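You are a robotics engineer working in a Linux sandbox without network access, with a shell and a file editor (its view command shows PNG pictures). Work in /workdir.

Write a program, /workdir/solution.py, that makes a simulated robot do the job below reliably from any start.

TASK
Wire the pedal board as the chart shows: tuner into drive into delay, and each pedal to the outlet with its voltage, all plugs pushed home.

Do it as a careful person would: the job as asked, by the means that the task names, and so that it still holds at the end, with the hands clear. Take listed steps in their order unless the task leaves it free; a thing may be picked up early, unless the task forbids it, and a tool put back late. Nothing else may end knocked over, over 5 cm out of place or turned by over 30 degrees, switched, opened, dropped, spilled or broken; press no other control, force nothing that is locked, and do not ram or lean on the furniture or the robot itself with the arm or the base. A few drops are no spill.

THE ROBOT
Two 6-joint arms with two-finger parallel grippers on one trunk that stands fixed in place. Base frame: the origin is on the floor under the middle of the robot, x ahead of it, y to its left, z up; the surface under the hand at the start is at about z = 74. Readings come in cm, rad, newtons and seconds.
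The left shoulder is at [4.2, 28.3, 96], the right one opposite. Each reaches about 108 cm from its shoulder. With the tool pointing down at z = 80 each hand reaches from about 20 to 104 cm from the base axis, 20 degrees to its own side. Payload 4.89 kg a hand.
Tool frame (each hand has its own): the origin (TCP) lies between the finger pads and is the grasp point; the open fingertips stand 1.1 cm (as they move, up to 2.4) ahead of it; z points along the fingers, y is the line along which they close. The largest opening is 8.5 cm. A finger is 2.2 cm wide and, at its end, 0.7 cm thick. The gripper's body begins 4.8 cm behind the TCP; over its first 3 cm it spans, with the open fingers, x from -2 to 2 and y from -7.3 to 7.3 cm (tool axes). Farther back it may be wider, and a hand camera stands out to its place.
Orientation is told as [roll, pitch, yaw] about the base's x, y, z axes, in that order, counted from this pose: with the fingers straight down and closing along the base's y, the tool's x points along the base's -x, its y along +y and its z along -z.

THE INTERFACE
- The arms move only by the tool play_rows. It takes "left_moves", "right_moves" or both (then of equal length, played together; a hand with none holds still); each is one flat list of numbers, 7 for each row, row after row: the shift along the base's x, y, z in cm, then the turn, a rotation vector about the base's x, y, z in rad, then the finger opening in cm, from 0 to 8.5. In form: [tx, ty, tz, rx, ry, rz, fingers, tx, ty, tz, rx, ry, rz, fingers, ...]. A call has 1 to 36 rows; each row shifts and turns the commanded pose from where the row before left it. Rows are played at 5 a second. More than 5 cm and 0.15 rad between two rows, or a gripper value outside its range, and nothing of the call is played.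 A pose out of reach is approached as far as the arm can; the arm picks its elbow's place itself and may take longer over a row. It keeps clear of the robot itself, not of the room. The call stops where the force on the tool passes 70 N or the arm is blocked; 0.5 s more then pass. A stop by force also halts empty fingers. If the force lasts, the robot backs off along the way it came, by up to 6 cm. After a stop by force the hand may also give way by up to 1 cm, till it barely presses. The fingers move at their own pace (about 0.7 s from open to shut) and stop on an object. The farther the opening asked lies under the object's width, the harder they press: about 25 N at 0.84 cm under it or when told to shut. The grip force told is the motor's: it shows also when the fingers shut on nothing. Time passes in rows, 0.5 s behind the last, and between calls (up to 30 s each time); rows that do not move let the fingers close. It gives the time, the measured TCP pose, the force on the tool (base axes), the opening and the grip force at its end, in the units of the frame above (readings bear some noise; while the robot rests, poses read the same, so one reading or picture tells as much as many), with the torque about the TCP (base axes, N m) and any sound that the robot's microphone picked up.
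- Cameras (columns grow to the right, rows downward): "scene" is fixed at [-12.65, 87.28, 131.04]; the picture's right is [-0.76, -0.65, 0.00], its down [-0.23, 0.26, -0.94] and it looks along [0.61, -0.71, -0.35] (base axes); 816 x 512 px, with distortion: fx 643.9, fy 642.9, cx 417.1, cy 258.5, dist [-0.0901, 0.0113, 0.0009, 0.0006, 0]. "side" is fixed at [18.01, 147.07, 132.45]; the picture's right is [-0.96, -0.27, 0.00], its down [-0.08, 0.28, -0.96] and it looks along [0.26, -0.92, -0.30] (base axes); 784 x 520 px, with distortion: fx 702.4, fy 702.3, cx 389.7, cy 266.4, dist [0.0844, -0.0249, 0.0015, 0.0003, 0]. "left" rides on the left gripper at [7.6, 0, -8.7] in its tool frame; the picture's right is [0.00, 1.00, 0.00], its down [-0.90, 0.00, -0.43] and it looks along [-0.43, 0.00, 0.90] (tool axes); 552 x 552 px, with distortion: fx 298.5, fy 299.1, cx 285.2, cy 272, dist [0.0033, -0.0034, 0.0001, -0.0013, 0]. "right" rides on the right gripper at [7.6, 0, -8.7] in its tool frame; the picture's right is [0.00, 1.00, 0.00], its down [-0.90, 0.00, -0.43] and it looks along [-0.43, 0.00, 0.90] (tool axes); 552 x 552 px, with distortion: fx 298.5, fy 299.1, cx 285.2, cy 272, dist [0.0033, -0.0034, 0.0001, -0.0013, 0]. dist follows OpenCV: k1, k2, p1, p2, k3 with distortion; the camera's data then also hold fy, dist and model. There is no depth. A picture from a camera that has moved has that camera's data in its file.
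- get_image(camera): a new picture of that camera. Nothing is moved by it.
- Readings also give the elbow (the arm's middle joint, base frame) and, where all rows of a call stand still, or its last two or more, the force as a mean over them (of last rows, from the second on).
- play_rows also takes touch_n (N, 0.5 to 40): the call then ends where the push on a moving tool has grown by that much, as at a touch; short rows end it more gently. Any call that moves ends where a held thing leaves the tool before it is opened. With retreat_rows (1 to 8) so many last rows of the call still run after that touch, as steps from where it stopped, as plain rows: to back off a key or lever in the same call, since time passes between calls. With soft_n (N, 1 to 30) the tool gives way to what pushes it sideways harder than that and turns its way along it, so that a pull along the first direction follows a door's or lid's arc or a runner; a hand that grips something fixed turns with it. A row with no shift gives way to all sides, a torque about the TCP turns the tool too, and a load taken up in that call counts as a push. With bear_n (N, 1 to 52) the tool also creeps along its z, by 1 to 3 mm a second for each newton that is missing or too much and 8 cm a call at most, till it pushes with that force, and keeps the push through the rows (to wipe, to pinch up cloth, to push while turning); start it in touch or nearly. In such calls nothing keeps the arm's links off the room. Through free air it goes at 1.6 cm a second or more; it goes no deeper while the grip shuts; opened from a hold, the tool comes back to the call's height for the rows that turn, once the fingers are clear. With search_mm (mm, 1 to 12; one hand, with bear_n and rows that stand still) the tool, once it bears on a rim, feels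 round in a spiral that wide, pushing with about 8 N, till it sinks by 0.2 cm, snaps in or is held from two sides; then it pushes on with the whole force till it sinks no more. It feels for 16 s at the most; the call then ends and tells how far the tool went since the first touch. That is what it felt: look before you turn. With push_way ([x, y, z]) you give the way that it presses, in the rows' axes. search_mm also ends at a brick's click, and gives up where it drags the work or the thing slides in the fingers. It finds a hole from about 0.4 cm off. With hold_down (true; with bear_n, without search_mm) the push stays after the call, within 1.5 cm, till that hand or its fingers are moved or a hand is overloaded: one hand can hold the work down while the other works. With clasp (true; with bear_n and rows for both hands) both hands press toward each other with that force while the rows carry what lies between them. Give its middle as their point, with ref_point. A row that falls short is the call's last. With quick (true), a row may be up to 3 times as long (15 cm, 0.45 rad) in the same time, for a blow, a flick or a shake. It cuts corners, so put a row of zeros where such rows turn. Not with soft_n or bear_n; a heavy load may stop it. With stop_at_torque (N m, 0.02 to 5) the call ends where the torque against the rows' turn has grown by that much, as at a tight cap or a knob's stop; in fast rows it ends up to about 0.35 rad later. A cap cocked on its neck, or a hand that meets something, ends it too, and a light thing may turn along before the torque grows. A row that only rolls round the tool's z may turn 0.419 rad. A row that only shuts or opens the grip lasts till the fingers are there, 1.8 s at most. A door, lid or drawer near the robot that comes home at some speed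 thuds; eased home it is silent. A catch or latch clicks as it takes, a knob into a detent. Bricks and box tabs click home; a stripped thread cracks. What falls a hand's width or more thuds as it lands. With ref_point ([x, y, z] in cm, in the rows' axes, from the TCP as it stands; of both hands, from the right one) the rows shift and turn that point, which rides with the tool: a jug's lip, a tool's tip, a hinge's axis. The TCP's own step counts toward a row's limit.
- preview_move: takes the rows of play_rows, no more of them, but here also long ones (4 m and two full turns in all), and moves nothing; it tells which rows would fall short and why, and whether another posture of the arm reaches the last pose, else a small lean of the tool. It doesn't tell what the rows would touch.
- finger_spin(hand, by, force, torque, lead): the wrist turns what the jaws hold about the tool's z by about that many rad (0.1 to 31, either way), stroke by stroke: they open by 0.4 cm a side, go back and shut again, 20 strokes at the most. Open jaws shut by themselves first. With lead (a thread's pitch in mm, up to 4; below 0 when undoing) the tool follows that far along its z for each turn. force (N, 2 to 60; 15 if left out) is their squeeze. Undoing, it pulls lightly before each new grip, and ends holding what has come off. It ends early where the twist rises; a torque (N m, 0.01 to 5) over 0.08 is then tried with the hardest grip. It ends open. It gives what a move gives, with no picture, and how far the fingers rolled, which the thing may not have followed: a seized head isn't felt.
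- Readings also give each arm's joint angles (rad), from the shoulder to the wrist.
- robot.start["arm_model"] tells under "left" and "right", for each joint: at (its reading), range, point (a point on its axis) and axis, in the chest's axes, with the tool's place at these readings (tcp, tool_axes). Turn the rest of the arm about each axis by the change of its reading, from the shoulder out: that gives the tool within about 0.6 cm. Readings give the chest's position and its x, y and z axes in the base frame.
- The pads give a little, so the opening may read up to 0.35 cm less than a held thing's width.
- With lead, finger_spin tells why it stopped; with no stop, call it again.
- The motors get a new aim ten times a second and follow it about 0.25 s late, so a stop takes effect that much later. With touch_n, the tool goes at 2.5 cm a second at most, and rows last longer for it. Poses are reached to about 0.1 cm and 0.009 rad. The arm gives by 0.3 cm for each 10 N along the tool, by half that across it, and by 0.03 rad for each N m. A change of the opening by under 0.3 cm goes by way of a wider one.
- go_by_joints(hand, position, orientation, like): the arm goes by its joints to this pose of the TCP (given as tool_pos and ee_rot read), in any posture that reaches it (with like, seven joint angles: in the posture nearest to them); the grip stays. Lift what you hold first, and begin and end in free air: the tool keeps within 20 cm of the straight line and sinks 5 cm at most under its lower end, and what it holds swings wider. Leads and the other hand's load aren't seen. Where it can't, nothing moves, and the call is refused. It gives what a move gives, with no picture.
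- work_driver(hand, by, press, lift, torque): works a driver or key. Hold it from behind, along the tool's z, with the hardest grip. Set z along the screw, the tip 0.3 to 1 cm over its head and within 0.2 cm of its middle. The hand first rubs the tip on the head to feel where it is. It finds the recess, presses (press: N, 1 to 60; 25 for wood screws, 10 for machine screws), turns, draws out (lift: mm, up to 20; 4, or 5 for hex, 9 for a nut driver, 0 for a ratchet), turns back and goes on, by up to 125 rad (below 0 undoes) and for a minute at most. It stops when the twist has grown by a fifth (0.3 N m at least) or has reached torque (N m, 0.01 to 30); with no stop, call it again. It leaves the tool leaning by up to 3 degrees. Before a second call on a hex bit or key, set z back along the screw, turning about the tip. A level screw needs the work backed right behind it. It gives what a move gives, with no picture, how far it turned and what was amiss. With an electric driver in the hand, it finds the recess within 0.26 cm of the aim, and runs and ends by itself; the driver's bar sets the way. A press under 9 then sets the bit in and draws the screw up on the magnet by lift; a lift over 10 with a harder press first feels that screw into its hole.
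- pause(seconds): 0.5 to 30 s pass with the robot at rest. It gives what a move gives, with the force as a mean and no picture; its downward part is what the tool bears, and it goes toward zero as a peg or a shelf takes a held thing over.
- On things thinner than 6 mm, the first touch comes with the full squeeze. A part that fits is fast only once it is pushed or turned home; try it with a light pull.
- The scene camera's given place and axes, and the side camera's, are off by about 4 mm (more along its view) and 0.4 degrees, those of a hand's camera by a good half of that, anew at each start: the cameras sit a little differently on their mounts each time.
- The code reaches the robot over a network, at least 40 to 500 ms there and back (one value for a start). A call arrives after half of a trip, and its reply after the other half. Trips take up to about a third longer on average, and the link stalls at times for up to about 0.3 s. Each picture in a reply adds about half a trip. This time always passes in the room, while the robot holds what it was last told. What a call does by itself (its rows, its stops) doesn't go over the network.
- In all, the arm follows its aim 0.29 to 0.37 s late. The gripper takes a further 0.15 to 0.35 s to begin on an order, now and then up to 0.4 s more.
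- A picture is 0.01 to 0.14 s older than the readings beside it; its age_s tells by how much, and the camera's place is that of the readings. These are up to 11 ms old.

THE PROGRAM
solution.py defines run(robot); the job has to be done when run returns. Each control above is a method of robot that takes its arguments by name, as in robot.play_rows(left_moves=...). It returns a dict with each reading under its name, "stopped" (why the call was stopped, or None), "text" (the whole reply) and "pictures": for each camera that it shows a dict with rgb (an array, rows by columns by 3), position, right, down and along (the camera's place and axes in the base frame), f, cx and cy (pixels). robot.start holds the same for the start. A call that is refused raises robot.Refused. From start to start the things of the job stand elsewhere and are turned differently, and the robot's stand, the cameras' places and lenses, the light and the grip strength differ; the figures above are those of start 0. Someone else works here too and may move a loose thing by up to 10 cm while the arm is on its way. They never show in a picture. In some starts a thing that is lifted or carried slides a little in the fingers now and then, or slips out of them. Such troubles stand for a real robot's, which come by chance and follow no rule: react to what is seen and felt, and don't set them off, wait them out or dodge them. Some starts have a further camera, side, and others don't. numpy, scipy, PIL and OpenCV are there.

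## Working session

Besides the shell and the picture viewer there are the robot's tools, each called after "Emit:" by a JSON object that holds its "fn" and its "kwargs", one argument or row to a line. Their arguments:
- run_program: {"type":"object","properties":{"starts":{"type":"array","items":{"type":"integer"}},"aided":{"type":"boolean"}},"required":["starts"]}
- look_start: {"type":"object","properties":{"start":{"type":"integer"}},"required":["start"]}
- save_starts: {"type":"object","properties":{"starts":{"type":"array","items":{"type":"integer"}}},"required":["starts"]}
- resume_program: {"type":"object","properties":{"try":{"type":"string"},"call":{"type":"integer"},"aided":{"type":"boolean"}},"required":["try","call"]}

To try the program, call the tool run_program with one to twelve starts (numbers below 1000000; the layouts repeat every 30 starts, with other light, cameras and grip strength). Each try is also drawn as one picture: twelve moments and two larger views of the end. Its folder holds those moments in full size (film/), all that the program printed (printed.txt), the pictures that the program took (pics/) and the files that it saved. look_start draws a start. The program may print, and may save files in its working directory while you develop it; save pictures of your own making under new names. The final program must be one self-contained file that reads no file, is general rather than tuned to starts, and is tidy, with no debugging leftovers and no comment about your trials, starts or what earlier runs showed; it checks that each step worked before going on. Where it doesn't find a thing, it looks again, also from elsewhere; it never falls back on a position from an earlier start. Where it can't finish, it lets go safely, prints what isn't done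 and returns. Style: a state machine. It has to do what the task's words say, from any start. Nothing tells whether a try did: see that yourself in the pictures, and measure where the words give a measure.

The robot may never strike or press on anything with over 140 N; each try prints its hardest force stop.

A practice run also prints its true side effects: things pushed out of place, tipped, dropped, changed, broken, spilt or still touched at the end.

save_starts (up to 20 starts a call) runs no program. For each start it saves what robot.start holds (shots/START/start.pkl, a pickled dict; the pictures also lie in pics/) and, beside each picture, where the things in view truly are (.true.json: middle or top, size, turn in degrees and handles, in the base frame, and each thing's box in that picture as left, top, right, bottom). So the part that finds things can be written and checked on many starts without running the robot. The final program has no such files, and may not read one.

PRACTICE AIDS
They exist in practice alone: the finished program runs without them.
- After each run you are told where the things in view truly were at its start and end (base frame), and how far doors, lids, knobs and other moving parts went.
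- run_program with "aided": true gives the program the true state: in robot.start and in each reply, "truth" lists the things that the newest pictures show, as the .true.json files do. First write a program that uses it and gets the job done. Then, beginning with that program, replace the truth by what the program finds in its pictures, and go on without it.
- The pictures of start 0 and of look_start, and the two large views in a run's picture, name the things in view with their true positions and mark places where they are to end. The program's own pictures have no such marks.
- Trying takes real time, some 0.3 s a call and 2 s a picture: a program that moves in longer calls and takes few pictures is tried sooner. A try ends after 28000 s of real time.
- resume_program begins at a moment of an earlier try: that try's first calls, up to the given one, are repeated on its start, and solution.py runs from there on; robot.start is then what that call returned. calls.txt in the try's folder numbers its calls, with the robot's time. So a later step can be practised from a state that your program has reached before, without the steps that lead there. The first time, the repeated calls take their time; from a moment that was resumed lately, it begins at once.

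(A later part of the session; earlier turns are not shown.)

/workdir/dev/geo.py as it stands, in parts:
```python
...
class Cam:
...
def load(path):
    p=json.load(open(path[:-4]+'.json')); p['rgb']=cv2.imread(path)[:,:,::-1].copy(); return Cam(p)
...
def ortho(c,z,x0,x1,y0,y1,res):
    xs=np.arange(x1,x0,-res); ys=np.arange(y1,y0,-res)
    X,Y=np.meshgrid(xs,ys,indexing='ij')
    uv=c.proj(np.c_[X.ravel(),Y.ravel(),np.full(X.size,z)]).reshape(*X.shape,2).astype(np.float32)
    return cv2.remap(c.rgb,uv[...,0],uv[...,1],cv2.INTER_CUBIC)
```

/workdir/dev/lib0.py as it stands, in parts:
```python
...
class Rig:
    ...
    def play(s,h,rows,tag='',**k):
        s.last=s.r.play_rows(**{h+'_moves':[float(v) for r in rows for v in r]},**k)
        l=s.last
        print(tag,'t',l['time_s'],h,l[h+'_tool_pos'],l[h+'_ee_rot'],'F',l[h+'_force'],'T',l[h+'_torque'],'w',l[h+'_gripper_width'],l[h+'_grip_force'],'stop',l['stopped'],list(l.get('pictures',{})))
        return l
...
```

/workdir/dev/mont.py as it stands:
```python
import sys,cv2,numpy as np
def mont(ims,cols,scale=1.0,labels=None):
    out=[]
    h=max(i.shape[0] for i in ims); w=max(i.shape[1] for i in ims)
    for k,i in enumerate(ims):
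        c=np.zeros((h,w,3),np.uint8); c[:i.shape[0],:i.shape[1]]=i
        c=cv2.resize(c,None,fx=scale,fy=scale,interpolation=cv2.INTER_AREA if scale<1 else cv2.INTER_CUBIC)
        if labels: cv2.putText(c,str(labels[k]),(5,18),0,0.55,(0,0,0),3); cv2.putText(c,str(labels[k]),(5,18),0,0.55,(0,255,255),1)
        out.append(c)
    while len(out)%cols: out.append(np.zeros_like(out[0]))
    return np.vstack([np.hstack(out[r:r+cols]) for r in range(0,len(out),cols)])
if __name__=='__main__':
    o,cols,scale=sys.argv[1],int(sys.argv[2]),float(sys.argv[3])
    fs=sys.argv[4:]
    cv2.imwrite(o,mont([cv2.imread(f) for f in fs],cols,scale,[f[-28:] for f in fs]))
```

```bash
cd /workdir; d=$(ls -d runs/* | tail -1); cut -c1-420 $d/printed.txt | grep -v "^right\|^chest\|^left_"; python3 dev/mont.py dev/m1.png 5 0.7 $d/pics/*left.png
```

```text
[{'name': 'red patch lead', 'centre': [49.1, 3.3, 74.3], 'corners': [[58.4, 1.1, 74.7], [55.5, 10.2, 74.7], [43.5, 5.3, 74.2], [45.3, -1.3, 74.2]], 'top_z': 74.7}, {'name': 'jack plug', 'centre': [59.0, 11.4, 74.7], 'size': [1.4, 1.4, 7.6], 'yaw': -73.0, 'tilt': 90, 'foot_top_z': [74.0, 75.4]}, {'name': 'jack plug', 'centre': [61.9, 2.2, 74.7], 'size': [1.4, 1.4, 7.6], 'yaw': -73.0, 'tilt': 90, 'foot_top_z': [74.0, 7
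 t 1.7 right [50.05, -40.03, 104.88] [-0.002, -0.003, 0.0] F [-0.6, -0.5, -0.7] T [0.03, -0.03, 0.01] w 8.52 0.0 stop None []
[('jack plug', [59.0, 11.4, 74.7], -73.0), ('jack plug', [61.9, 2.2, 74.7], -73.0), ('jack plug', [59.8, -19.3, 74.7], -92.0), ('jack plug', [59.3, -28.9, 74.7], -92.0), ('power plug', [65.8, 31.8, 74.6], -78.0), ('power plug', [67.7, 22.4, 74.6], -78.0), ('power plug', [62.6, -3.5, 74.6], -84.0), ('power plug', [63.6, -13.1, 74.6], -84.0), ('power plug', [56.4, -34.3, 74.6], -52.0), ('power plug', [62.3, -41.9, 74.6
 t 4.2 left [60.85, 1.91, 80.98] [0.003, 0.0, 0.293] F [-0.1, -0.4, -0.1] T [0.02, -0.04, 0.01] w 2.8 0.0 stop None []
 t 5.4 left [60.83, 1.88, 77.28] [0.0, 0.0, 0.302] F [-0.5, 0.1, 0.2] T [-0.01, -0.03, 0.02] w 2.8 0.0 stop None []
touch t 7.3 left [60.84, 1.94, 76.36] [0.0, 0.0, 0.302] F [-0.2, 1.2, 0.6] T [0.0, -0.01, 0.01] w 2.8 0.0 stop stopped in row 6 (left hand): the force on the tool changed by as much as was asked; the commanded pose now lies on the row's line, as far along as the tool got []
 t 8.4 left [60.9, 1.86, 76.57] [0.0, 0.0, 0.293] F [-0.2, 0.9, 1.2] T [0.01, -0.01, 0.02] w 2.8 0.0 stop None []
grip t 10.0 left [60.9, 1.86, 76.57] [0.0, 0.0, 0.293] F [-0.6, -0.1, 0.4] T [0.03, 0.01, 0.0] w 1.42 24.5 stop None []
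 t 11.3 left [60.74, 1.87, 80.05] [0.0, 0.0, 0.293] F [0.0, -1.6, -0.5] T [0.0, 0.01, 0.0] w 1.42 24.9 stop None []
 t 13.0 left [66.08, 1.82, 79.23] [-0.006, -0.003, 0.004] F [0.8, -1.1, -0.3] T [-0.02, 0.02, -0.01] w 1.42 24.4 stop None []
 t 14.0 left [66.09, 1.82, 79.22] [0.0, 0.004, -0.004] F [-0.7, 0.4, -0.9] T [-0.02, 0.02, -0.02] w 1.42 24.6 stop None []
[('jack plug', [59.0, 11.4, 74.7], -73.0, 90), ('jack plug', [67.1, 1.8, 77.4], -90.0, 90), ('jack plug', [59.8, -19.3, 74.7], -92.0, 90), ('jack plug', [59.3, -28.9, 74.7], -92.0, 90), ('power plug', [65.8, 31.8, 74.6], -78.0, 90), ('power plug', [67.7, 22.4, 74.6], -78.0, 90), ('power plug', [62.6, -3.5, 74.6], -84.0, 90), ('power plug', [63.6, -13.1, 74.6], -84.0, 90), ('power plug', [56.4, -34.3, 74.6], -52.0, 90
push t 15.9 left [66.24, 1.82, 79.32] [0.0, 0.002, -0.004] F [-0.9, -0.2, -0.1] T [-0.03, -0.05, -0.01] w 1.42 24.8 stop None []
push t 17.4 left [66.59, 1.87, 79.32] [0.0, 0.002, -0.004] F [-0.5, 0.6, 0.1] T [-0.01, 0.01, -0.03] w 1.42 24.8 stop None []
push t 18.8 left [66.79, 1.88, 79.33] [0.0, 0.002, -0.004] F [0.0, 0.5, 0.2] T [-0.01, 0.02, 0.01] w 1.42 25.0 stop None []
push t 20.2 left [67.01, 1.84, 79.25] [0.0, 0.002, -0.005] F [1.0, 0.4, -0.8] T [-0.02, -0.01, 0.01] w 1.42 24.8 stop None []
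push t 21.6 left [67.29, 1.81, 79.24] [0.0, 0.002, -0.004] F [0.0, 0.5, -0.2] T [0.0, 0.0, 0.01] w 1.42 24.7 stop None []
push t 23.1 left [67.5, 1.83, 79.23] [-0.002, 0.002, -0.005] F [-0.6, -1.1, 0.2] T [-0.01, -0.01, -0.05] w 1.42 24.8 stop None []
push t 24.5 left [67.74, 1.82, 79.23] [0.0, 0.004, -0.005] F [-3.3, 0.1, 0.5] T [0.01, 0.05, -0.02] w 1.42 24.1 stop None []
push t 25.9 left [67.87, 1.82, 79.25] [0.0, 0.005, -0.007] F [-5.0, -1.1, 1.4] T [-0.04, 0.05, -0.06] w 1.42 24.3 stop None []
push t 27.4 left [68.18, 1.79, 79.26] [0.0, 0.005, -0.003] F [-2.4, 0.6, 0.1] T [-0.01, 0.08, 0.02] w 1.42 25.2 stop None []
push t 28.8 left [68.43, 1.82, 79.25] [0.0, 0.005, -0.005] F [-4.6, -1.1, -0.4] T [0.0, 0.07, 0.0] w 1.42 24.7 stop None []
push t 30.2 left [68.53, 1.82, 79.26] [0.0, 0.007, -0.005] F [-8.2, -0.1, 0.0] T [-0.01, 0.1, -0.02] w 1.42 24.6 stop None []
push t 31.6 left [68.63, 1.8, 79.27] [0.002, 0.01, -0.005] F [-12.9, 1.4, 2.8] T [0.03, 0.08, 0.0] w 1.42 24.4 stop None []
push t 33.0 left [68.98, 1.8, 79.24] [0.002, 0.009, -0.003] F [-9.6, -0.2, 1.3] T [0.0, 0.13, 0.02] w 1.42 24.8 stop None []
push t 34.5 left [69.29, 1.79, 79.25] [0.002, 0.009, -0.003] F [-11.1, 0.6, 2.6] T [0.03, 0.12, 0.01] w 1.42 24.9 stop None []
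push t 35.9 left [69.44, 1.81, 79.25] [0.002, 0.009, -0.005] F [-10.4, -0.5, 2.4] T [0.02, 0.11, 0.01] w 1.42 24.4 stop None []
push t 37.3 left [69.68, 1.78, 79.26] [0.002, 0.01, -0.003] F [-11.7, 1.1, 1.6] T [0.0, 0.15, 0.02] w 1.42 24.6 stop None []
push t 38.8 left [69.72, 1.78, 79.25] [0.002, 0.018, -0.003] F [-18.4, 1.5, 2.7] T [-0.01, 0.26, 0.08] w 1.42 24.9 stop None []
time_s: 38.8
left joints allow a turn about the tool's z of: [3.316, -2.618]
[('jack plug', [59.1, 11.8, 74.7], -66.0, 90), ('jack plug', [70.7, 1.8, 77.4], -90.0, 90), ('jack plug', [59.8, -19.3, 74.7], -92.0, 90), ('jack plug', [59.3, -28.9, 74.7], -92.0, 90), ('power plug', [65.8, 31.8, 74.6], -78.0, 90), ('power plug', [67.7, 22.4, 74.6], -78.0, 90), ('power plug', [62.6, -3.5, 74.6], -84.0, 90), ('power plug', [63.6, -13.1, 74.6], -84.0, 90), ('power plug', [56.4, -34.3, 74.6], -52.0, 90
pull t 40.4 left [69.72, 1.78, 79.24] [0.002, 0.016, -0.003] F [-15.6, 1.6, 2.6] T [0.01, 0.26, 0.05] w 1.42 24.4 stop None []
pull t 41.8 left [69.71, 1.79, 79.24] [0.0, 0.014, -0.005] F [-11.7, -0.9, 2.9] T [-0.01, 0.29, 0.06] w 1.42 24.4 stop None []
pull t 43.3 left [69.71, 1.78, 79.23] [0.0, 0.012, -0.005] F [-9.7, -0.4, 1.7] T [0.0, 0.21, 0.05] w 1.42 25.0 stop None []
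pull t 44.7 left [69.7, 1.79, 79.22] [0.0, 0.01, -0.005] F [-6.1, -0.8, 1.8] T [-0.03, 0.18, 0.01] w 1.42 25.0 stop None []
pull t 46.1 left [69.7, 1.8, 79.22] [-0.002, 0.009, -0.005] F [-1.0, -2.6, -2.1] T [-0.01, 0.11, -0.05] w 1.42 24.8 stop None []
pull t 47.6 left [69.69, 1.79, 79.22] [0.0, 0.007, -0.005] F [-0.6, -0.7, -3.1] T [0.0, 0.17, -0.03] w 1.42 24.7 stop None []
grip t 49.0 left [69.72, 1.82, 79.32] [0.005, 0.0, -0.005] F [-0.9, 0.2, -1.0] T [0.02, 0.0, -0.02] w 2.23 0.1 stop None []
 t 50.5 left [69.67, 1.79, 84.21] [0.005, 0.0, -0.005] F [0.2, 1.6, -0.9] T [0.0, 0.02, 0.01] w 2.23 0.1 stop None []
 t 52.6 left [62.02, 0.06, 88.04] [-0.002, 0.002, 0.003] F [1.0, 0.4, -1.5] T [0.01, -0.01, 0.0] w 8.5 0.0 stop None []
[('jack plug', [59.1, 11.8, 74.7], -66.0), ('jack plug', [70.7, 1.8, 77.4], -90.0), ('jack plug', [59.8, -19.3, 74.7], -92.0), ('jack plug', [59.3, -28.9, 74.7], -92.0), ('power plug', [65.8, 31.8, 74.6], -78.0), ('power plug', [67.7, 22.4, 74.6], -78.0), ('power plug', [62.6, -3.5, 74.6], -84.0), ('power plug', [63.6, -13.1, 74.6], -84.0), ('power plug', [56.4, -34.3, 74.6], -52.0), ('power plug', [62.3, -41.9, 74.6
 t 54.5 left [62.48, -3.52, 81.11] [-0.002, 0.004, 0.105] F [0.2, -0.8, 0.0] T [-0.02, 0.0, 0.03] w 2.76 0.0 stop None []
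 t 55.8 left [62.48, -3.52, 77.22] [0.0, -0.005, 0.105] F [-0.2, 0.2, 0.4] T [-0.01, 0.0, 0.02] w 2.76 0.0 stop None []
touch t 57.8 left [62.51, -3.52, 76.36] [0.0, -0.004, 0.105] F [0.0, -0.4, 0.8] T [0.01, 0.01, 0.05] w 2.76 0.0 stop stopped in row 6 (left hand): the force on the tool changed by as much as was asked; the commanded pose now lies on the row's line, as far along as the tool got []
 t 58.8 left [62.45, -3.6, 76.58] [0.001, 0.007, 0.105] F [-0.3, 0.6, -0.1] T [0.0, 0.0, -0.01] w 2.76 0.0 stop None []
grip t 60.4 left [62.43, -3.59, 76.56] [0.001, 0.007, 0.105] F [0.2, 0.5, 0.7] T [-0.02, -0.02, 0.02] w 1.15 24.4 stop None []
 t 61.7 left [62.37, -3.5, 79.97] [0.0, -0.003, 0.105] F [0.1, -0.6, -0.5] T [0.0, -0.01, 0.02] w 1.15 25.3 stop None []
 t 63.1 left [68.4, -1.16, 79.45] [0.0, 0.0, 0.002] F [-0.1, -0.6, -0.7] T [-0.04, -0.01, 0.0] w 1.15 25.3 stop None []
 t 64.2 left [68.37, -1.16, 79.42] [0.0, 0.0, 0.002] F [-0.5, -1.1, -0.5] T [-0.03, 0.03, 0.0] w 1.15 24.8 stop None []
[('jack plug', [59.1, 11.8, 74.7], -66.0, 90), ('jack plug', [70.7, 1.8, 77.4], -90.0, 91), ('jack plug', [59.8, -19.3, 74.7], -92.0, 90), ('jack plug', [59.3, -28.9, 74.7], -92.0, 90), ('power plug', [65.8, 31.8, 74.6], -78.0, 90), ('power plug', [67.7, 22.4, 74.6], -78.0, 90), ('power plug', [68.5, -1.2, 77.5], -90.0, 91), ('power plug', [63.6, -13.2, 74.6], -84.0, 90), ('power plug', [56.4, -34.3, 74.6], -52.0, 90
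push t 66.1 left [68.6, -1.11, 79.45] [0.0, 0.0, 0.002] F [0.3, -0.4, 0.2] T [0.03, 0.03, 0.0] w 1.15 24.5 stop None []
push t 67.5 left [68.88, -1.13, 79.32] [0.0, 0.0, 0.002] F [-0.4, -0.1, 0.0] T [0.03, 0.01, 0.04] w 1.15 24.4 stop None []
push t 69.0 left [69.05, -1.2, 79.33] [-0.002, 0.0, 0.0] F [-1.7, -2.7, 1.1] T [-0.04, 0.02, -0.07] w 1.15 24.9 stop None []
push t 70.4 left [69.27, -1.21, 79.34] [0.0, 0.004, 0.002] F [-4.2, -0.6, 0.2] T [-0.05, 0.06, -0.04] w 1.15 24.6 stop None []
push t 71.8 left [69.4, -1.21, 79.33] [0.0, 0.005, 0.002] F [-6.9, -0.1, 2.1] T [-0.03, 0.1, -0.04] w 1.15 24.9 stop None []
push t 73.2 left [69.56, -1.22, 79.35] [0.0, 0.009, 0.0] F [-9.9, -1.5, 2.2] T [-0.02, 0.18, -0.04] w 1.15 24.4 stop None []
push t 74.6 left [69.94, -1.22, 79.34] [0.0, 0.005, 0.002] F [-5.9, -0.9, 0.7] T [0.02, 0.15, 0.0] w 1.15 24.2 stop None []
push t 76.1 left [69.96, -1.22, 79.35] [0.002, 0.012, 0.002] F [-15.1, 1.3, 1.8] T [0.04, 0.22, 0.01] w 1.15 24.8 stop None []
push t 77.5 left [69.98, -1.22, 79.36] [0.002, 0.018, 0.0] F [-19.9, 0.5, 3.5] T [-0.01, 0.3, 0.02] w 1.15 25.0 stop None []
time_s: 77.5
left joints allow a turn about the tool's z of: [3.316, -2.618]
[('jack plug', [59.1, 11.8, 74.7], -66.0, 90), ('jack plug', [70.7, 1.8, 77.4], -90.0, 91), ('jack plug', [59.8, -19.3, 74.7], -92.0, 90), ('jack plug', [59.3, -28.9, 74.7], -92.0, 90), ('power plug', [65.8, 31.8, 74.6], -78.0, 90), ('power plug', [67.7, 22.4, 74.6], -78.0, 90), ('power plug', [70.1, -1.2, 77.4], -90.0, 90), ('power plug', [63.7, -13.2, 74.6], -87.0, 90), ('power plug', [56.4, -34.3, 74.6], -52.0, 90
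pull t 79.2 left [69.97, -1.22, 79.35] [0.002, 0.014, 0.0] F [-16.1, 0.7, 2.1] T [0.04, 0.23, -0.01] w 1.15 25.2 stop None []
pull t 80.6 left [69.97, -1.22, 79.35] [0.002, 0.014, 0.0] F [-17.0, -0.4, 2.5] T [0.0, 0.24, 0.02] w 1.15 24.9 stop None []
pull t 82.1 left [69.97, -1.22, 79.34] [0.0, 0.01, 0.0] F [-11.5, -1.5, 1.4] T [0.0, 0.24, -0.01] w 1.15 24.3 stop None []
pull t 83.5 left [69.97, -1.22, 79.34] [0.002, 0.009, 0.002] F [-11.0, 0.6, 0.8] T [-0.03, 0.23, 0.02] w 1.15 25.0 stop None []
pull t 84.9 left [69.96, -1.22, 79.33] [0.0, 0.007, 0.001] F [-6.7, -0.7, -0.2] T [-0.01, 0.15, 0.0] w 1.15 24.8 stop None []
pull t 86.3 left [69.95, -1.21, 79.33] [0.0, 0.003, 0.0] F [-2.5, -2.2, 0.4] T [-0.02, 0.05, -0.01] w 1.15 25.0 stop None []
grip t 87.8 left [70.04, -1.15, 79.35] [0.0, 0.003, 0.0] F [0.6, -0.3, -0.1] T [0.0, -0.01, -0.03] w 2.22 0.0 stop None []
 t 89.2 left [70.02, -1.18, 84.36] [0.0, 0.002, 0.002] F [-0.3, -0.4, 0.3] T [0.03, -0.04, -0.01] w 2.22 0.0 stop None []
 t 91.3 left [62.01, 0.05, 87.95] [0.002, -0.002, -0.005] F [1.0, 0.6, 0.3] T [-0.01, 0.01, -0.01] w 8.53 0.0 stop None []
```

View /workdir/dev/m1.png

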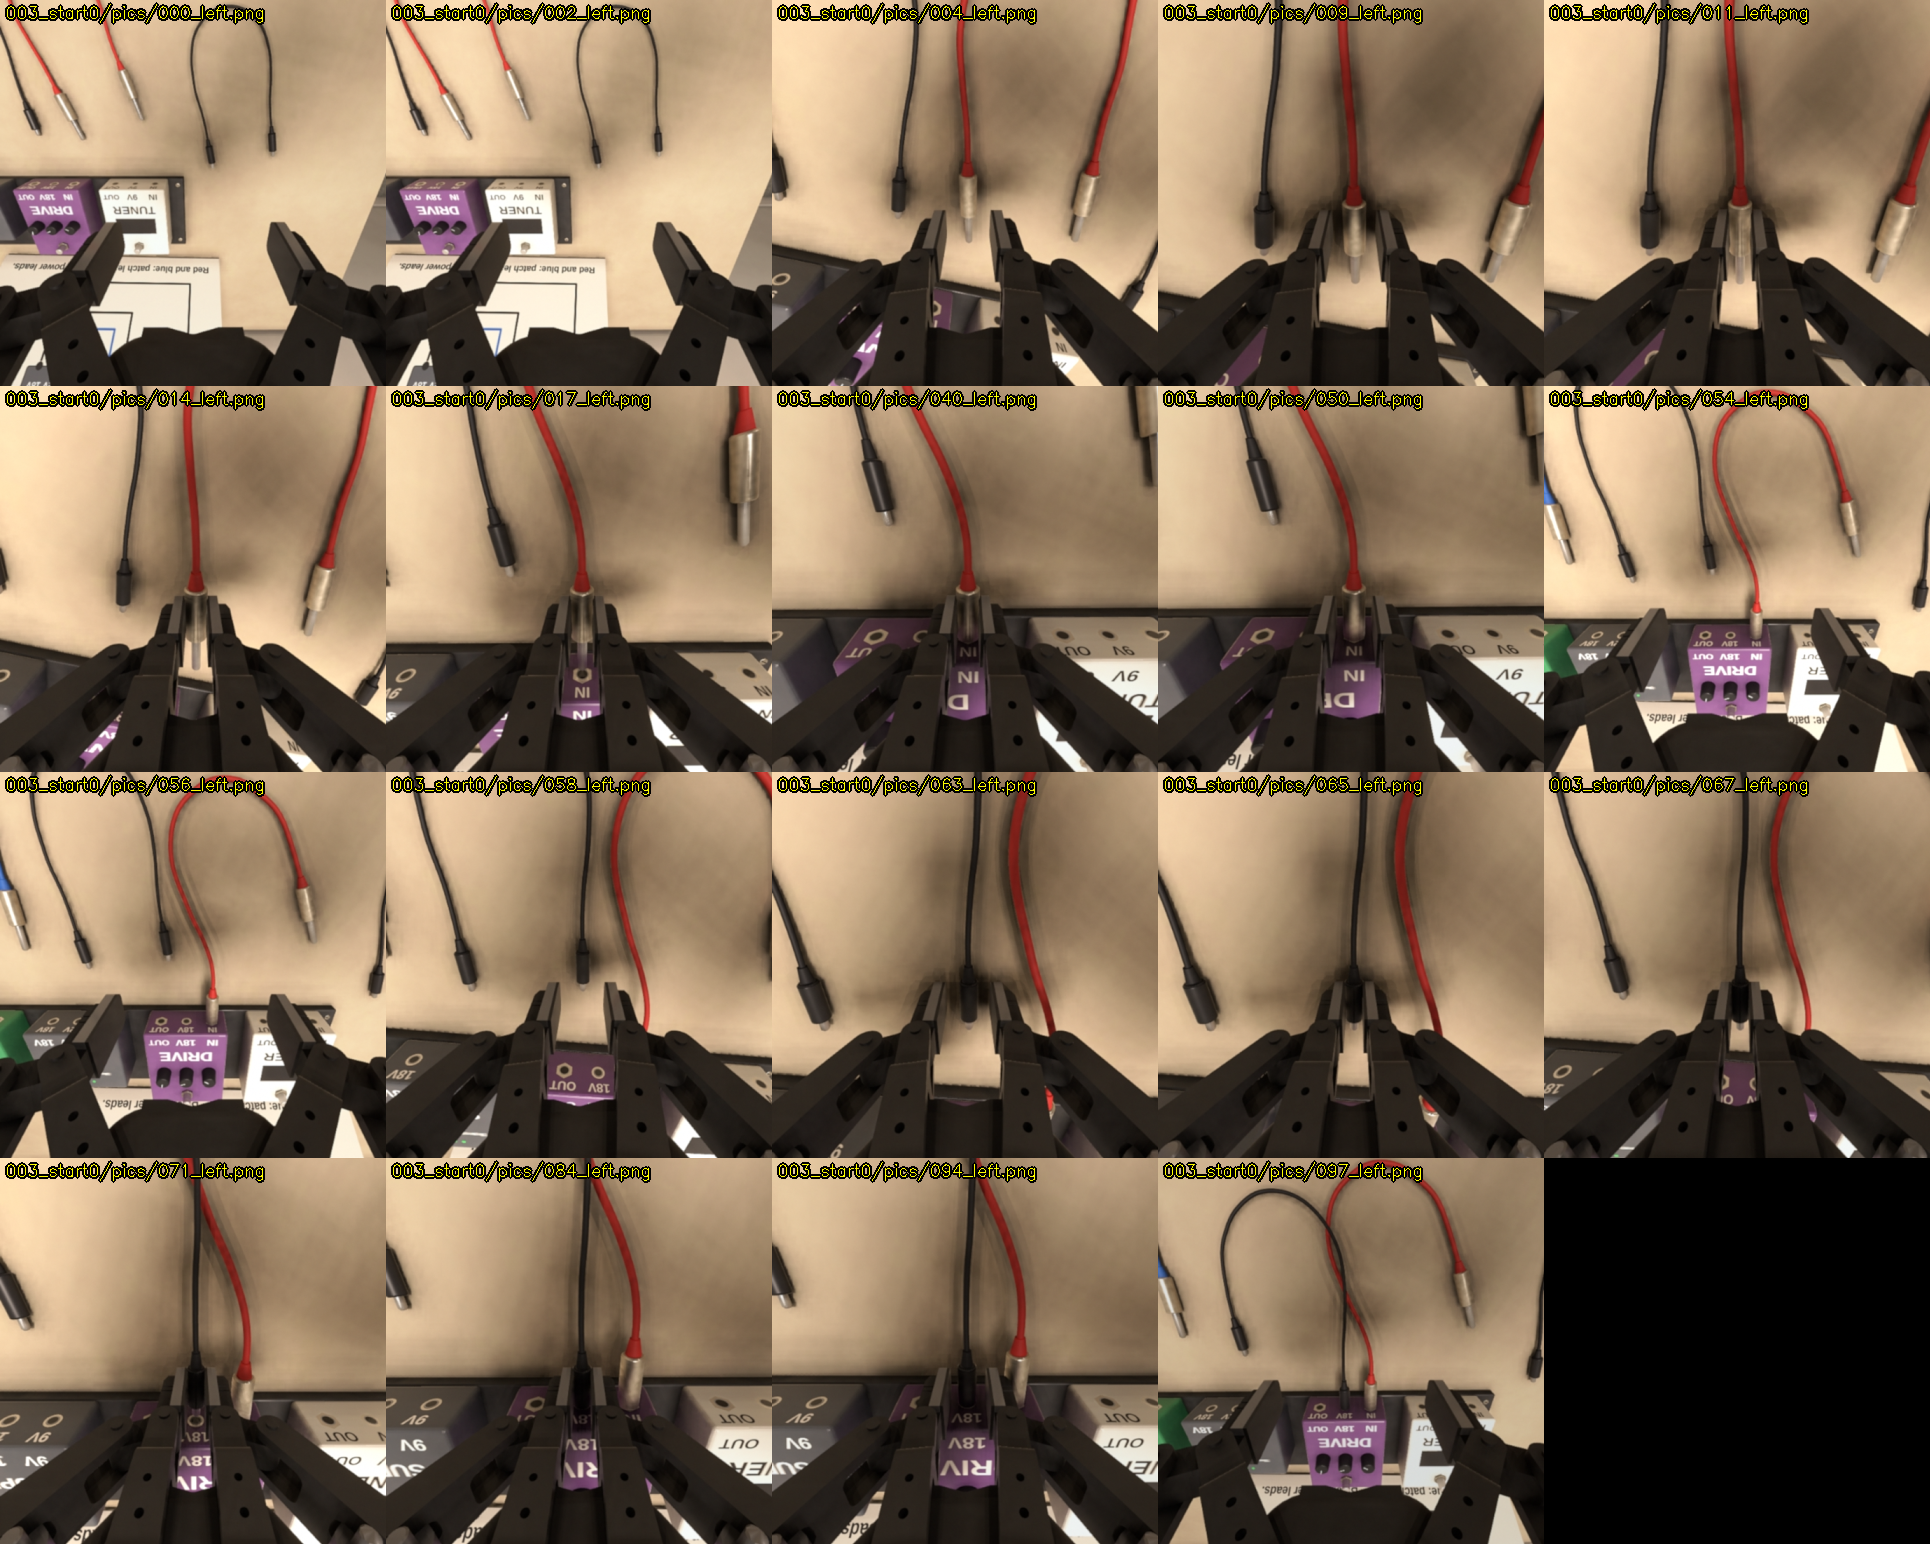

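```bash
cd /workdir/dev; cat > t2.py <<'E'
from geo import *
from mont import mont
ims=[]
for i in range(20):
    s=pickle.load(open(f'../shots/{i}/start.pkl','rb'))
    o=[]
    for h in('left','right'):
        c=Cam(s['pictures'][h]); im=ortho(c,74.5,30,100,-60,60,0.2); o.append(im)
    m=np.hstack([o[0][:,:300],o[1][:,300:]])
    for x in range(40,100,10):
        cv2.line(m,(0,int((100-x)*5)),(12,int((100-x)*5)),(0,255,0)); cv2.putText(m,str(x),(14,int((100-x)*5)+4),0,0.35,(0,255,0))
    ims.append(m[:,:,::-1])
cv2.imwrite('m1.png',mont(ims,4,0.82,list(range(20))))
E
python3 t2.py
```

```text
(no output)
```

View /workdir/dev/m1.png

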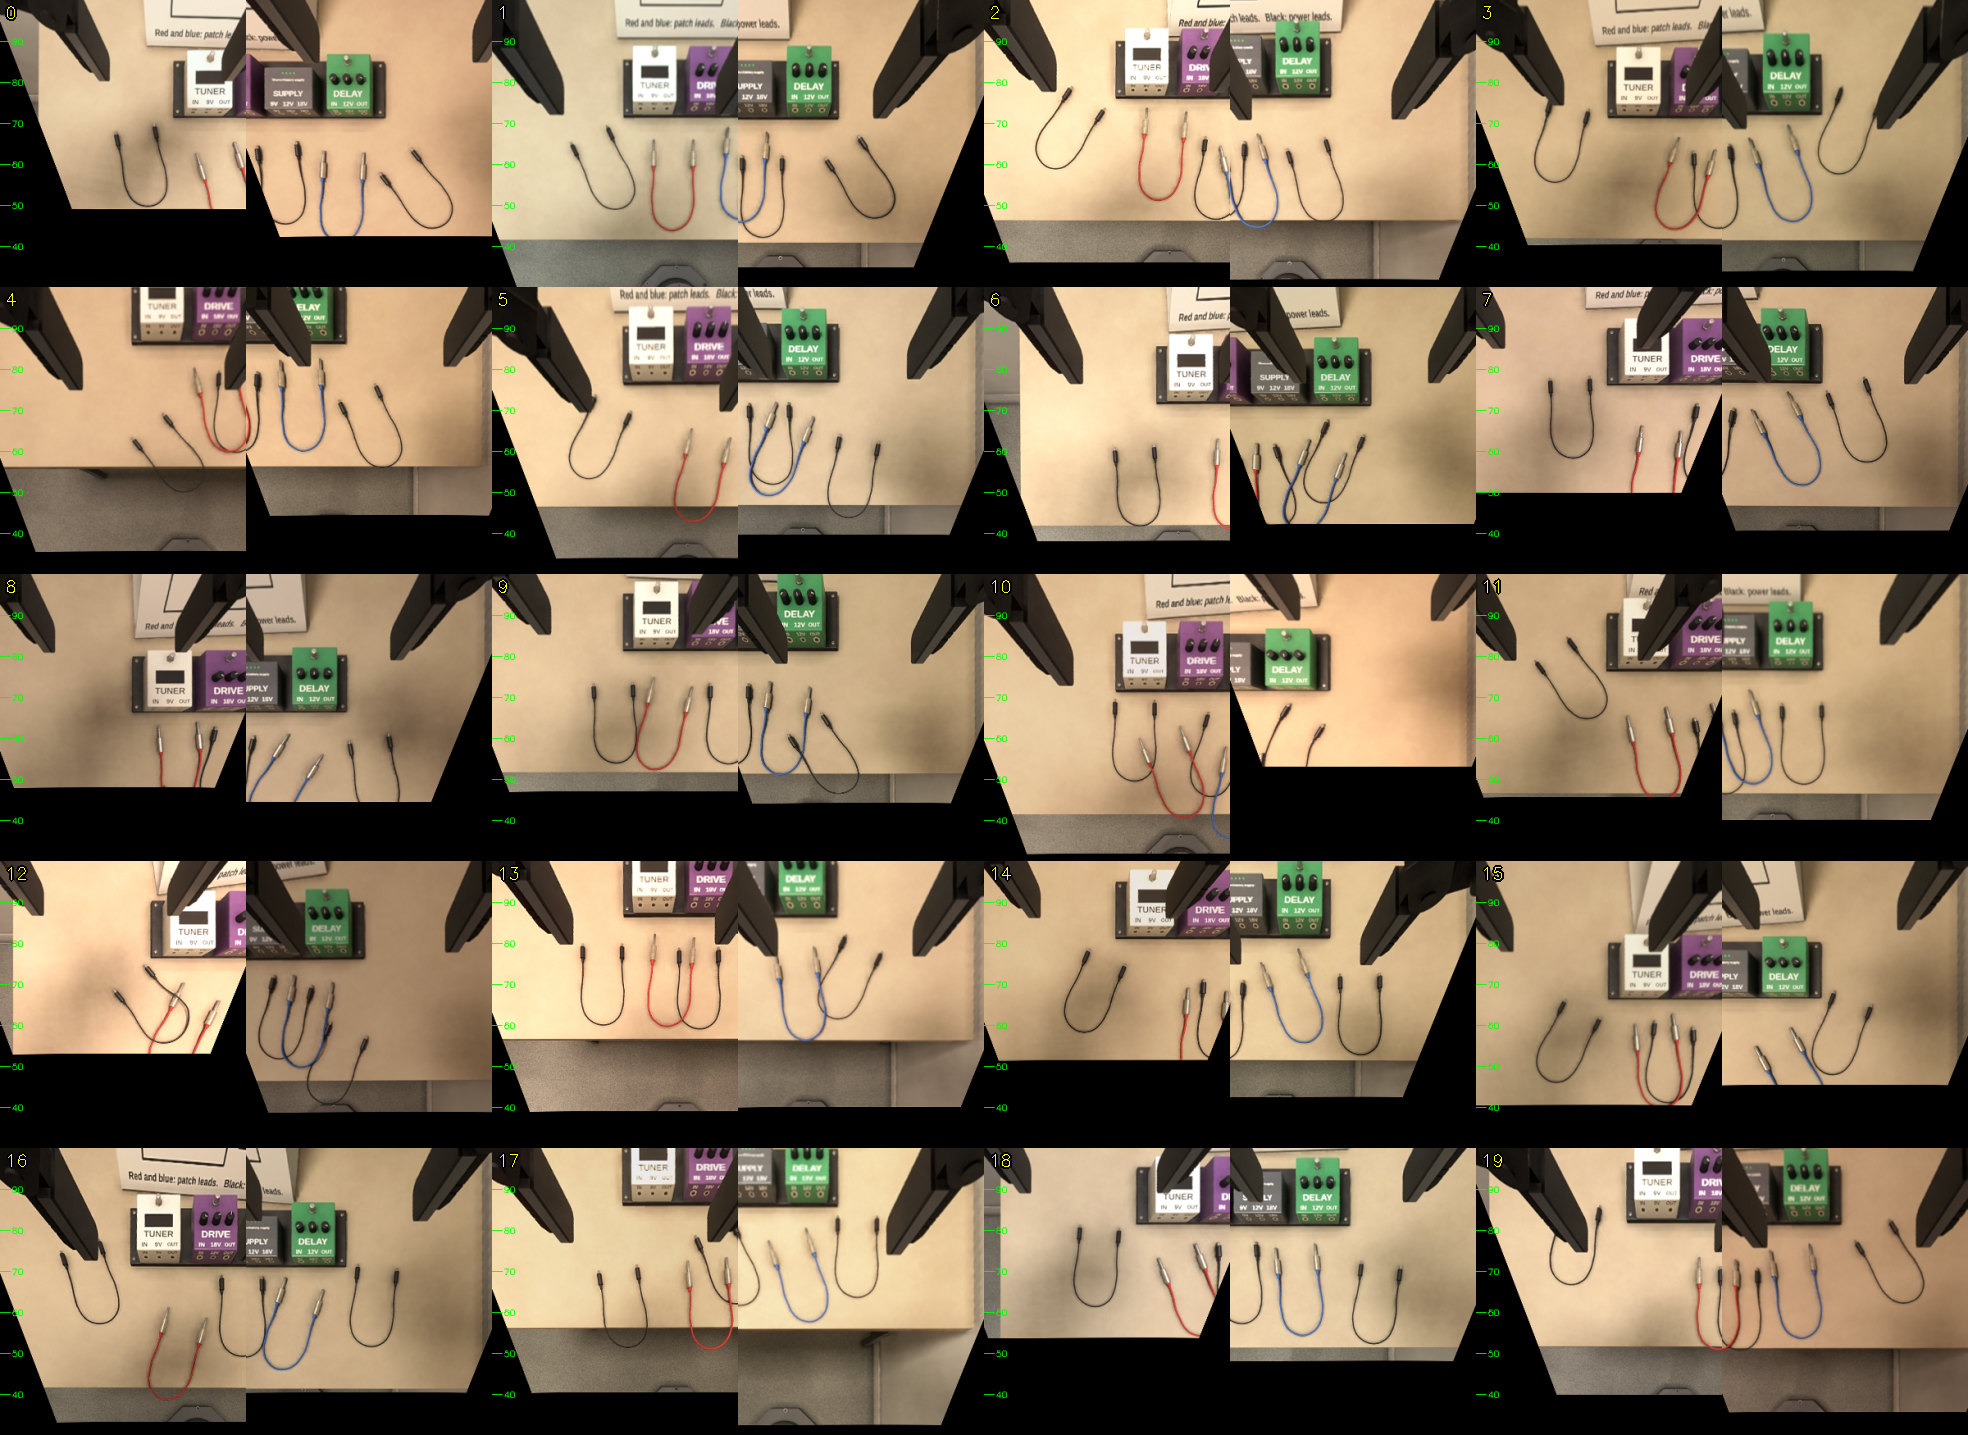

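```bash
cd /workdir/dev; cat > t3.py <<'E'
from geo import *
from mont import mont
ims=[]
for i in range(20):
    T=json.load(open(f'../shots/{i}/pics/000_scene.true.json'))['things']
    print(i,[(t['name'][:3],t['top_z']) for t in T if 'lead' in t['name']],[t['tilt'] for t in T if 'plug' in t['name']])
for i,h,x,y in [(12,'left',65,19),(12,'right',61,-19),(9,'right',60,-14),(10,'left',57,16),(10,'left',55,1),(6,'right',57,-23)]:
    s=pickle.load(open(f'../shots/{i}/start.pkl','rb'))
    ims.append(ortho(Cam(s['pictures'][h]),74.5,x-9,x+9,y-9,y+9,0.035)[:,:,::-1])
cv2.imwrite('m1.png',mont(ims,3,1))
E
python3 t3.py
```

```text
0 [('red', 74.7), ('blu', 74.7), ('pow', 74.6), ('pow', 74.6), ('pow', 74.6)] [90, 90, 90, 90, 90, 90, 90, 90, 90, 90]
1 [('red', 74.7), ('blu', 74.7), ('pow', 74.6), ('pow', 74.6), ('pow', 74.6)] [90, 90, 90, 90, 90, 90, 90, 90, 90, 90]
2 [('red', 74.7), ('blu', 74.7), ('pow', 74.6), ('pow', 74.6), ('pow', 74.6)] [90, 90, 90, 90, 90, 90, 90, 90, 90, 90]
3 [('red', 74.7), ('blu', 74.7), ('pow', 74.6), ('pow', 74.6), ('pow', 74.6)] [90, 90, 90, 90, 90, 90, 90, 90, 90, 90]
4 [('red', 74.7), ('blu', 74.7), ('pow', 74.6), ('pow', 74.6), ('pow', 74.6)] [90, 90, 90, 90, 90, 90, 90, 90, 90, 90]
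5 [('red', 74.7), ('blu', 74.7), ('pow', 74.6), ('pow', 74.6), ('pow', 74.6)] [90, 90, 90, 90, 90, 90, 90, 90, 90, 90]
6 [('red', 74.7), ('blu', 74.7), ('pow', 74.6), ('pow', 74.6), ('pow', 74.6)] [90, 90, 90, 90, 90, 90, 90, 90, 90, 90]
7 [('red', 74.7), ('blu', 74.7), ('pow', 74.6), ('pow', 74.6), ('pow', 74.6)] [90, 90, 90, 90, 90, 90, 90, 90, 90, 90]
8 [('red', 74.7), ('blu', 74.7), ('pow', 74.7), ('pow', 74.6), ('pow', 74.6)] [90, 90, 90, 90, 90, 88, 90, 90, 90, 90]
9 [('red', 74.7), ('blu', 74.7), ('pow', 74.6), ('pow', 74.6), ('pow', 74.6)] [90, 90, 90, 90, 90, 90, 90, 90, 89, 90]
10 [('red', 74.7), ('blu', 74.7), ('pow', 74.6), ('pow', 74.6), ('pow', 74.6)] [90, 90, 89, 90, 90, 90, 90, 90, 90, 90]
11 [('red', 74.7), ('blu', 74.7), ('pow', 74.6), ('pow', 74.6), ('pow', 74.6)] [90, 90, 90, 90, 90, 90, 90, 90, 90, 90]
12 [('red', 74.7), ('blu', 75.4), ('pow', 75.6), ('pow', 74.6), ('pow', 74.6)] [90, 90, 90, 90, 90, 90, 90, 90, 90, 90]
13 [('red', 74.7), ('blu', 74.7), ('pow', 74.6), ('pow', 74.6), ('pow', 74.6)] [90, 90, 90, 90, 90, 90, 90, 90, 90, 90]
14 [('red', 74.7), ('blu', 74.7), ('pow', 74.6), ('pow', 74.6), ('pow', 74.6)] [90, 90, 90, 90, 90, 90, 90, 90, 90, 90]
15 [('red', 74.7), ('blu', 74.7), ('pow', 74.6), ('pow', 74.6), ('pow', 74.6)] [90, 90, 90, 90, 90, 90, 90, 90, 90, 90]
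16 [('red', 74.7), ('blu', 74.7), ('pow', 74.6), ('pow', 74.6), ('pow', 74.6)] [90, 90, 90, 90, 90, 90, 90, 90, 90, 90]
17 [('red', 74.7), ('blu', 74.7), ('pow', 74.6), ('pow', 74.6), ('pow', 74.6)] [90, 90, 90, 90, 90, 90, 90, 90, 90, 90]
18 [('red', 74.7), ('blu', 74.7), ('pow', 74.6), ('pow', 74.6), ('pow', 74.6)] [90, 90, 90, 90, 90, 90, 90, 90, 90, 90]
19 [('red', 74.7), ('blu', 74.7), ('pow', 74.6), ('pow', 74.6), ('pow', 74.6)] [90, 90, 90, 90, 90, 90, 90, 90, 90, 90]
```

View /workdir/dev/m1.png

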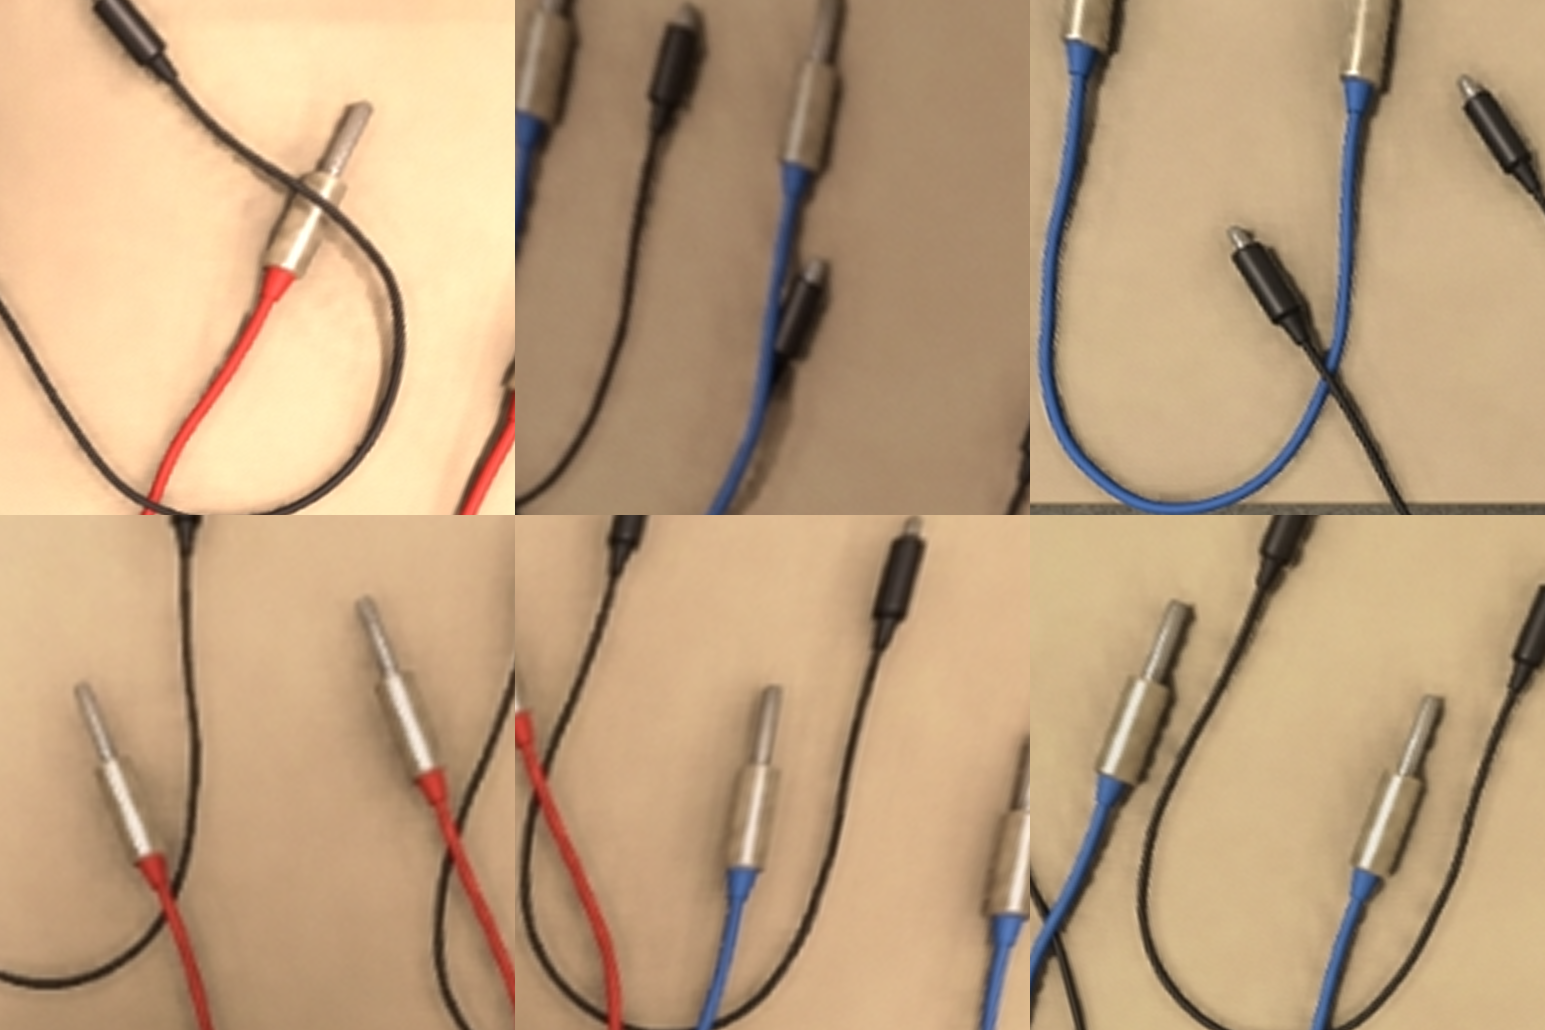

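```bash
cd /workdir/dev; cat > simcal.py <<'E'
import numpy as np
from scipy.spatial.transform import Rotation as Rot
from scipy.optimize import approx_fprime
CR=np.array([[0,1,0],[-0.902,0,-0.4315],[-0.4315,0,0.902]]); CP=np.array([7.6,0,-8.7])
offs=np.array([c+d for c in(0,-12.2,-25,-37.8) for d in(3,0,-3)])
def cam(p,pitch,yaw):
    T=Rot.from_euler('xyz',[0,pitch,yaw]).as_matrix()@np.diag([-1,1,-1]); return np.array(p)+T@CP, CR@T.T
def proj(c,m,P):
    pos=c[0]+c[1].T@m[:3]; R=Rot.from_rotvec(m[3:]).as_matrix()@c[1]
    q=(P-pos)@R.T; return 298.5*q[:,:2]/q[:,2:]+[285,272]
def socks(b): return np.c_[b[0]-offs*np.sin(b[3]),b[1]+offs*np.cos(b[3]),np.full(12,b[2])]
def ev(views):
    b0=np.array([0,0,77.4,0]); J=[];cs=[]
    for h,(x,y,z,pi,ya) in views:
        c=cam([x,y,z],pi,ya); uv=proj(c,np.zeros(6),socks(b0))
        d=socks(b0)-c[0]; cosang=d[:,0]/np.linalg.norm(d,axis=1)
        ok=(uv[:,0]>20)&(uv[:,0]<530)&(uv[:,1]>20)&((uv[:,1]<305)|((abs(uv[:,0]-285)<85)&(uv[:,1]<440)))&(cosang>0.42)&(np.linalg.norm(d,axis=1)<30)
        cs.append((h,c,ok)); print('  view',h,np.where(ok)[0],uv[ok][:,1].round(0)[[0,-1]] if ok.any() else '','cam',c[0].round(1))
    n=len(views)
    def f(x):
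        out=[]
        for i,(h,c,ok) in enumerate(cs):
            out.append((proj(c,x[4+6*h:10+6*h],socks(x[:4])[ok])+x[16+2*i:18+2*i]).ravel()/0.12)
        return np.concatenate(out+[x[4:16]/np.tile([.2,.2,.2,.004,.004,.004],2),x[16:]/0.2])
    x0=np.r_[b0,np.zeros(12+2*n)]; J=approx_fprime(x0,f,1e-6); C=np.linalg.inv(J.T@J)
    print('board',np.sqrt(np.diag(C))[:4].round(4))
    for h in(0,1):
        for name,c,P,s in(('inhand',cam([0,0,0],0,0),[3,0,-1.8],20),('close',cam([4,0,85],0,0),[0,0,74.6],16),('over',cam([0,0,102],0,0),[0,15,74.6],9)):
            G=approx_fprime(x0,lambda x:proj(c,x[4+6*h:10+6*h],np.array([P]))[0],1e-6)
            print(h,name,(np.sqrt(np.diag(G@C@G.T))/s).round(3),end=';')
        print()
def aim(y,yaw,d,z,pitch): return (-d*np.cos(yaw),y-d*np.sin(yaw),z,pitch,yaw)
V=[]
for h,y in((0,-6),(1,-32)):
    V+=[(h,aim(y,0,5,84,-0.55)),(h,aim(y,0.75,4,84,-0.55)),(h,aim(y,-0.75,4,84,-0.55)),(h,aim(y,0,0.5,84,0))]
ev(V)
V=[]
for h,y in((0,-6),(1,-32)):
    V+=[(h,aim(y,0,5,84,-0.55)),(h,aim(y,0.75,-2,85,-0.8)),(h,aim(y,-0.75,-2,85,-0.8)),(h,aim(y,0,0.5,84,0))]
ev(V)
V=[]
for h,y in((0,-6),(1,-32)):
    V+=[(h,aim(y,0,9,86,-0.7)),(h,aim(y,0.8,1,84,-0.4)),(h,aim(y,-0.8,1,84,-0.4)),(h,aim(y,0,1.5,84,0))]
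ev(V)
E
python3 simcal.py
```

```text
  view 0 [0 1 2 3 4 5 6] [276. 276.] cam [-16.   -6.   87.4]
  view 0 [0 1 2 3 4 5] [311. 186.] cam [-11.  -16.2  87.4]
  view 0 [0 1 2 3 4] [189. 300.] cam [-11.    4.2  87.4]
  view 0 [1 2 3 4] [284. 284.] cam [-8.1 -6.  92.7]
  view 1 [ 6  7  8  9 10 11] [276. 276.] cam [-16.  -32.   87.4]
  view 1 [ 7  8  9 10 11] [303. 191.] cam [-11.  -42.2  87.4]
  view 1 [ 6  7  8  9 10 11] [176. 311.] cam [-11.  -21.8  87.4]
  view 1 [ 7  8  9 10] [284. 284.] cam [ -8.1 -32.   92.7]
board [0.0114 0.0066 0.0178 0.0005]
0 inhand [0.01 0.02];0 close [0.009 0.014];0 over [0.017 0.021];
1 inhand [0.011 0.021];1 close [0.009 0.015];1 over [0.02 0.02];
  view 0 [0 1 2 3 4 5 6] [276. 276.] cam [-16.   -6.   87.4]
  view 0 [1 2 3 4] [206.  34.] cam [ -7.  -12.5  85.6]
  view 0 [1 2 3] [ 40. 184.] cam [-7.   0.5 85.6]
  view 0 [1 2 3 4] [284. 284.] cam [-8.1 -6.  92.7]
  view 1 [ 6  7  8  9 10 11] [276. 276.] cam [-16.  -32.   87.4]
  view 1 [ 8  9 10] [191.  46.] cam [ -7.  -38.5  85.6]
  view 1 [ 8  9 10] [ 87. 205.] cam [ -7.  -25.5  85.6]
  view 1 [ 7  8  9 10] [284. 284.] cam [ -8.1 -32.   92.7]
board [0.009  0.0036 0.0117 0.0004]
0 inhand [0.008 0.015];0 close [0.007 0.013];0 over [0.015 0.019];
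1 inhand [0.007 0.015];1 close [0.007 0.013];1 over [0.018 0.021];
  view 0 [0 1 2 3 4 5 6 7] [259. 259.] cam [-20.4  -6.   87.8]
  view 0 [2 3 4 5] [276. 125.] cam [ -7.9 -14.2  89.1]
  view 0 [0 1 2 3] [129. 278.] cam [-7.9  2.2 89.1]
  view 0 [0 1 2 3 4 5] [299. 299.] cam [-9.1 -6.  92.7]
  view 1 [ 5  6  7  8  9 10 11] [259. 259.] cam [-20.4 -32.   87.8]
  view 1 [ 8  9 10 11] [284. 133.] cam [ -7.9 -40.2  89.1]
  view 1 [6 7 8 9] [109. 275.] cam [ -7.9 -23.8  89.1]
  view 1 [ 6  7  8  9 10 11] [299. 299.] cam [ -9.1 -32.   92.7]
board [0.01   0.005  0.0151 0.0004]
0 inhand [0.008 0.017];0 close [0.008 0.011];0 over [0.017 0.021];
1 inhand [0.009 0.017];1 close [0.008 0.011];1 over [0.017 0.021];
```

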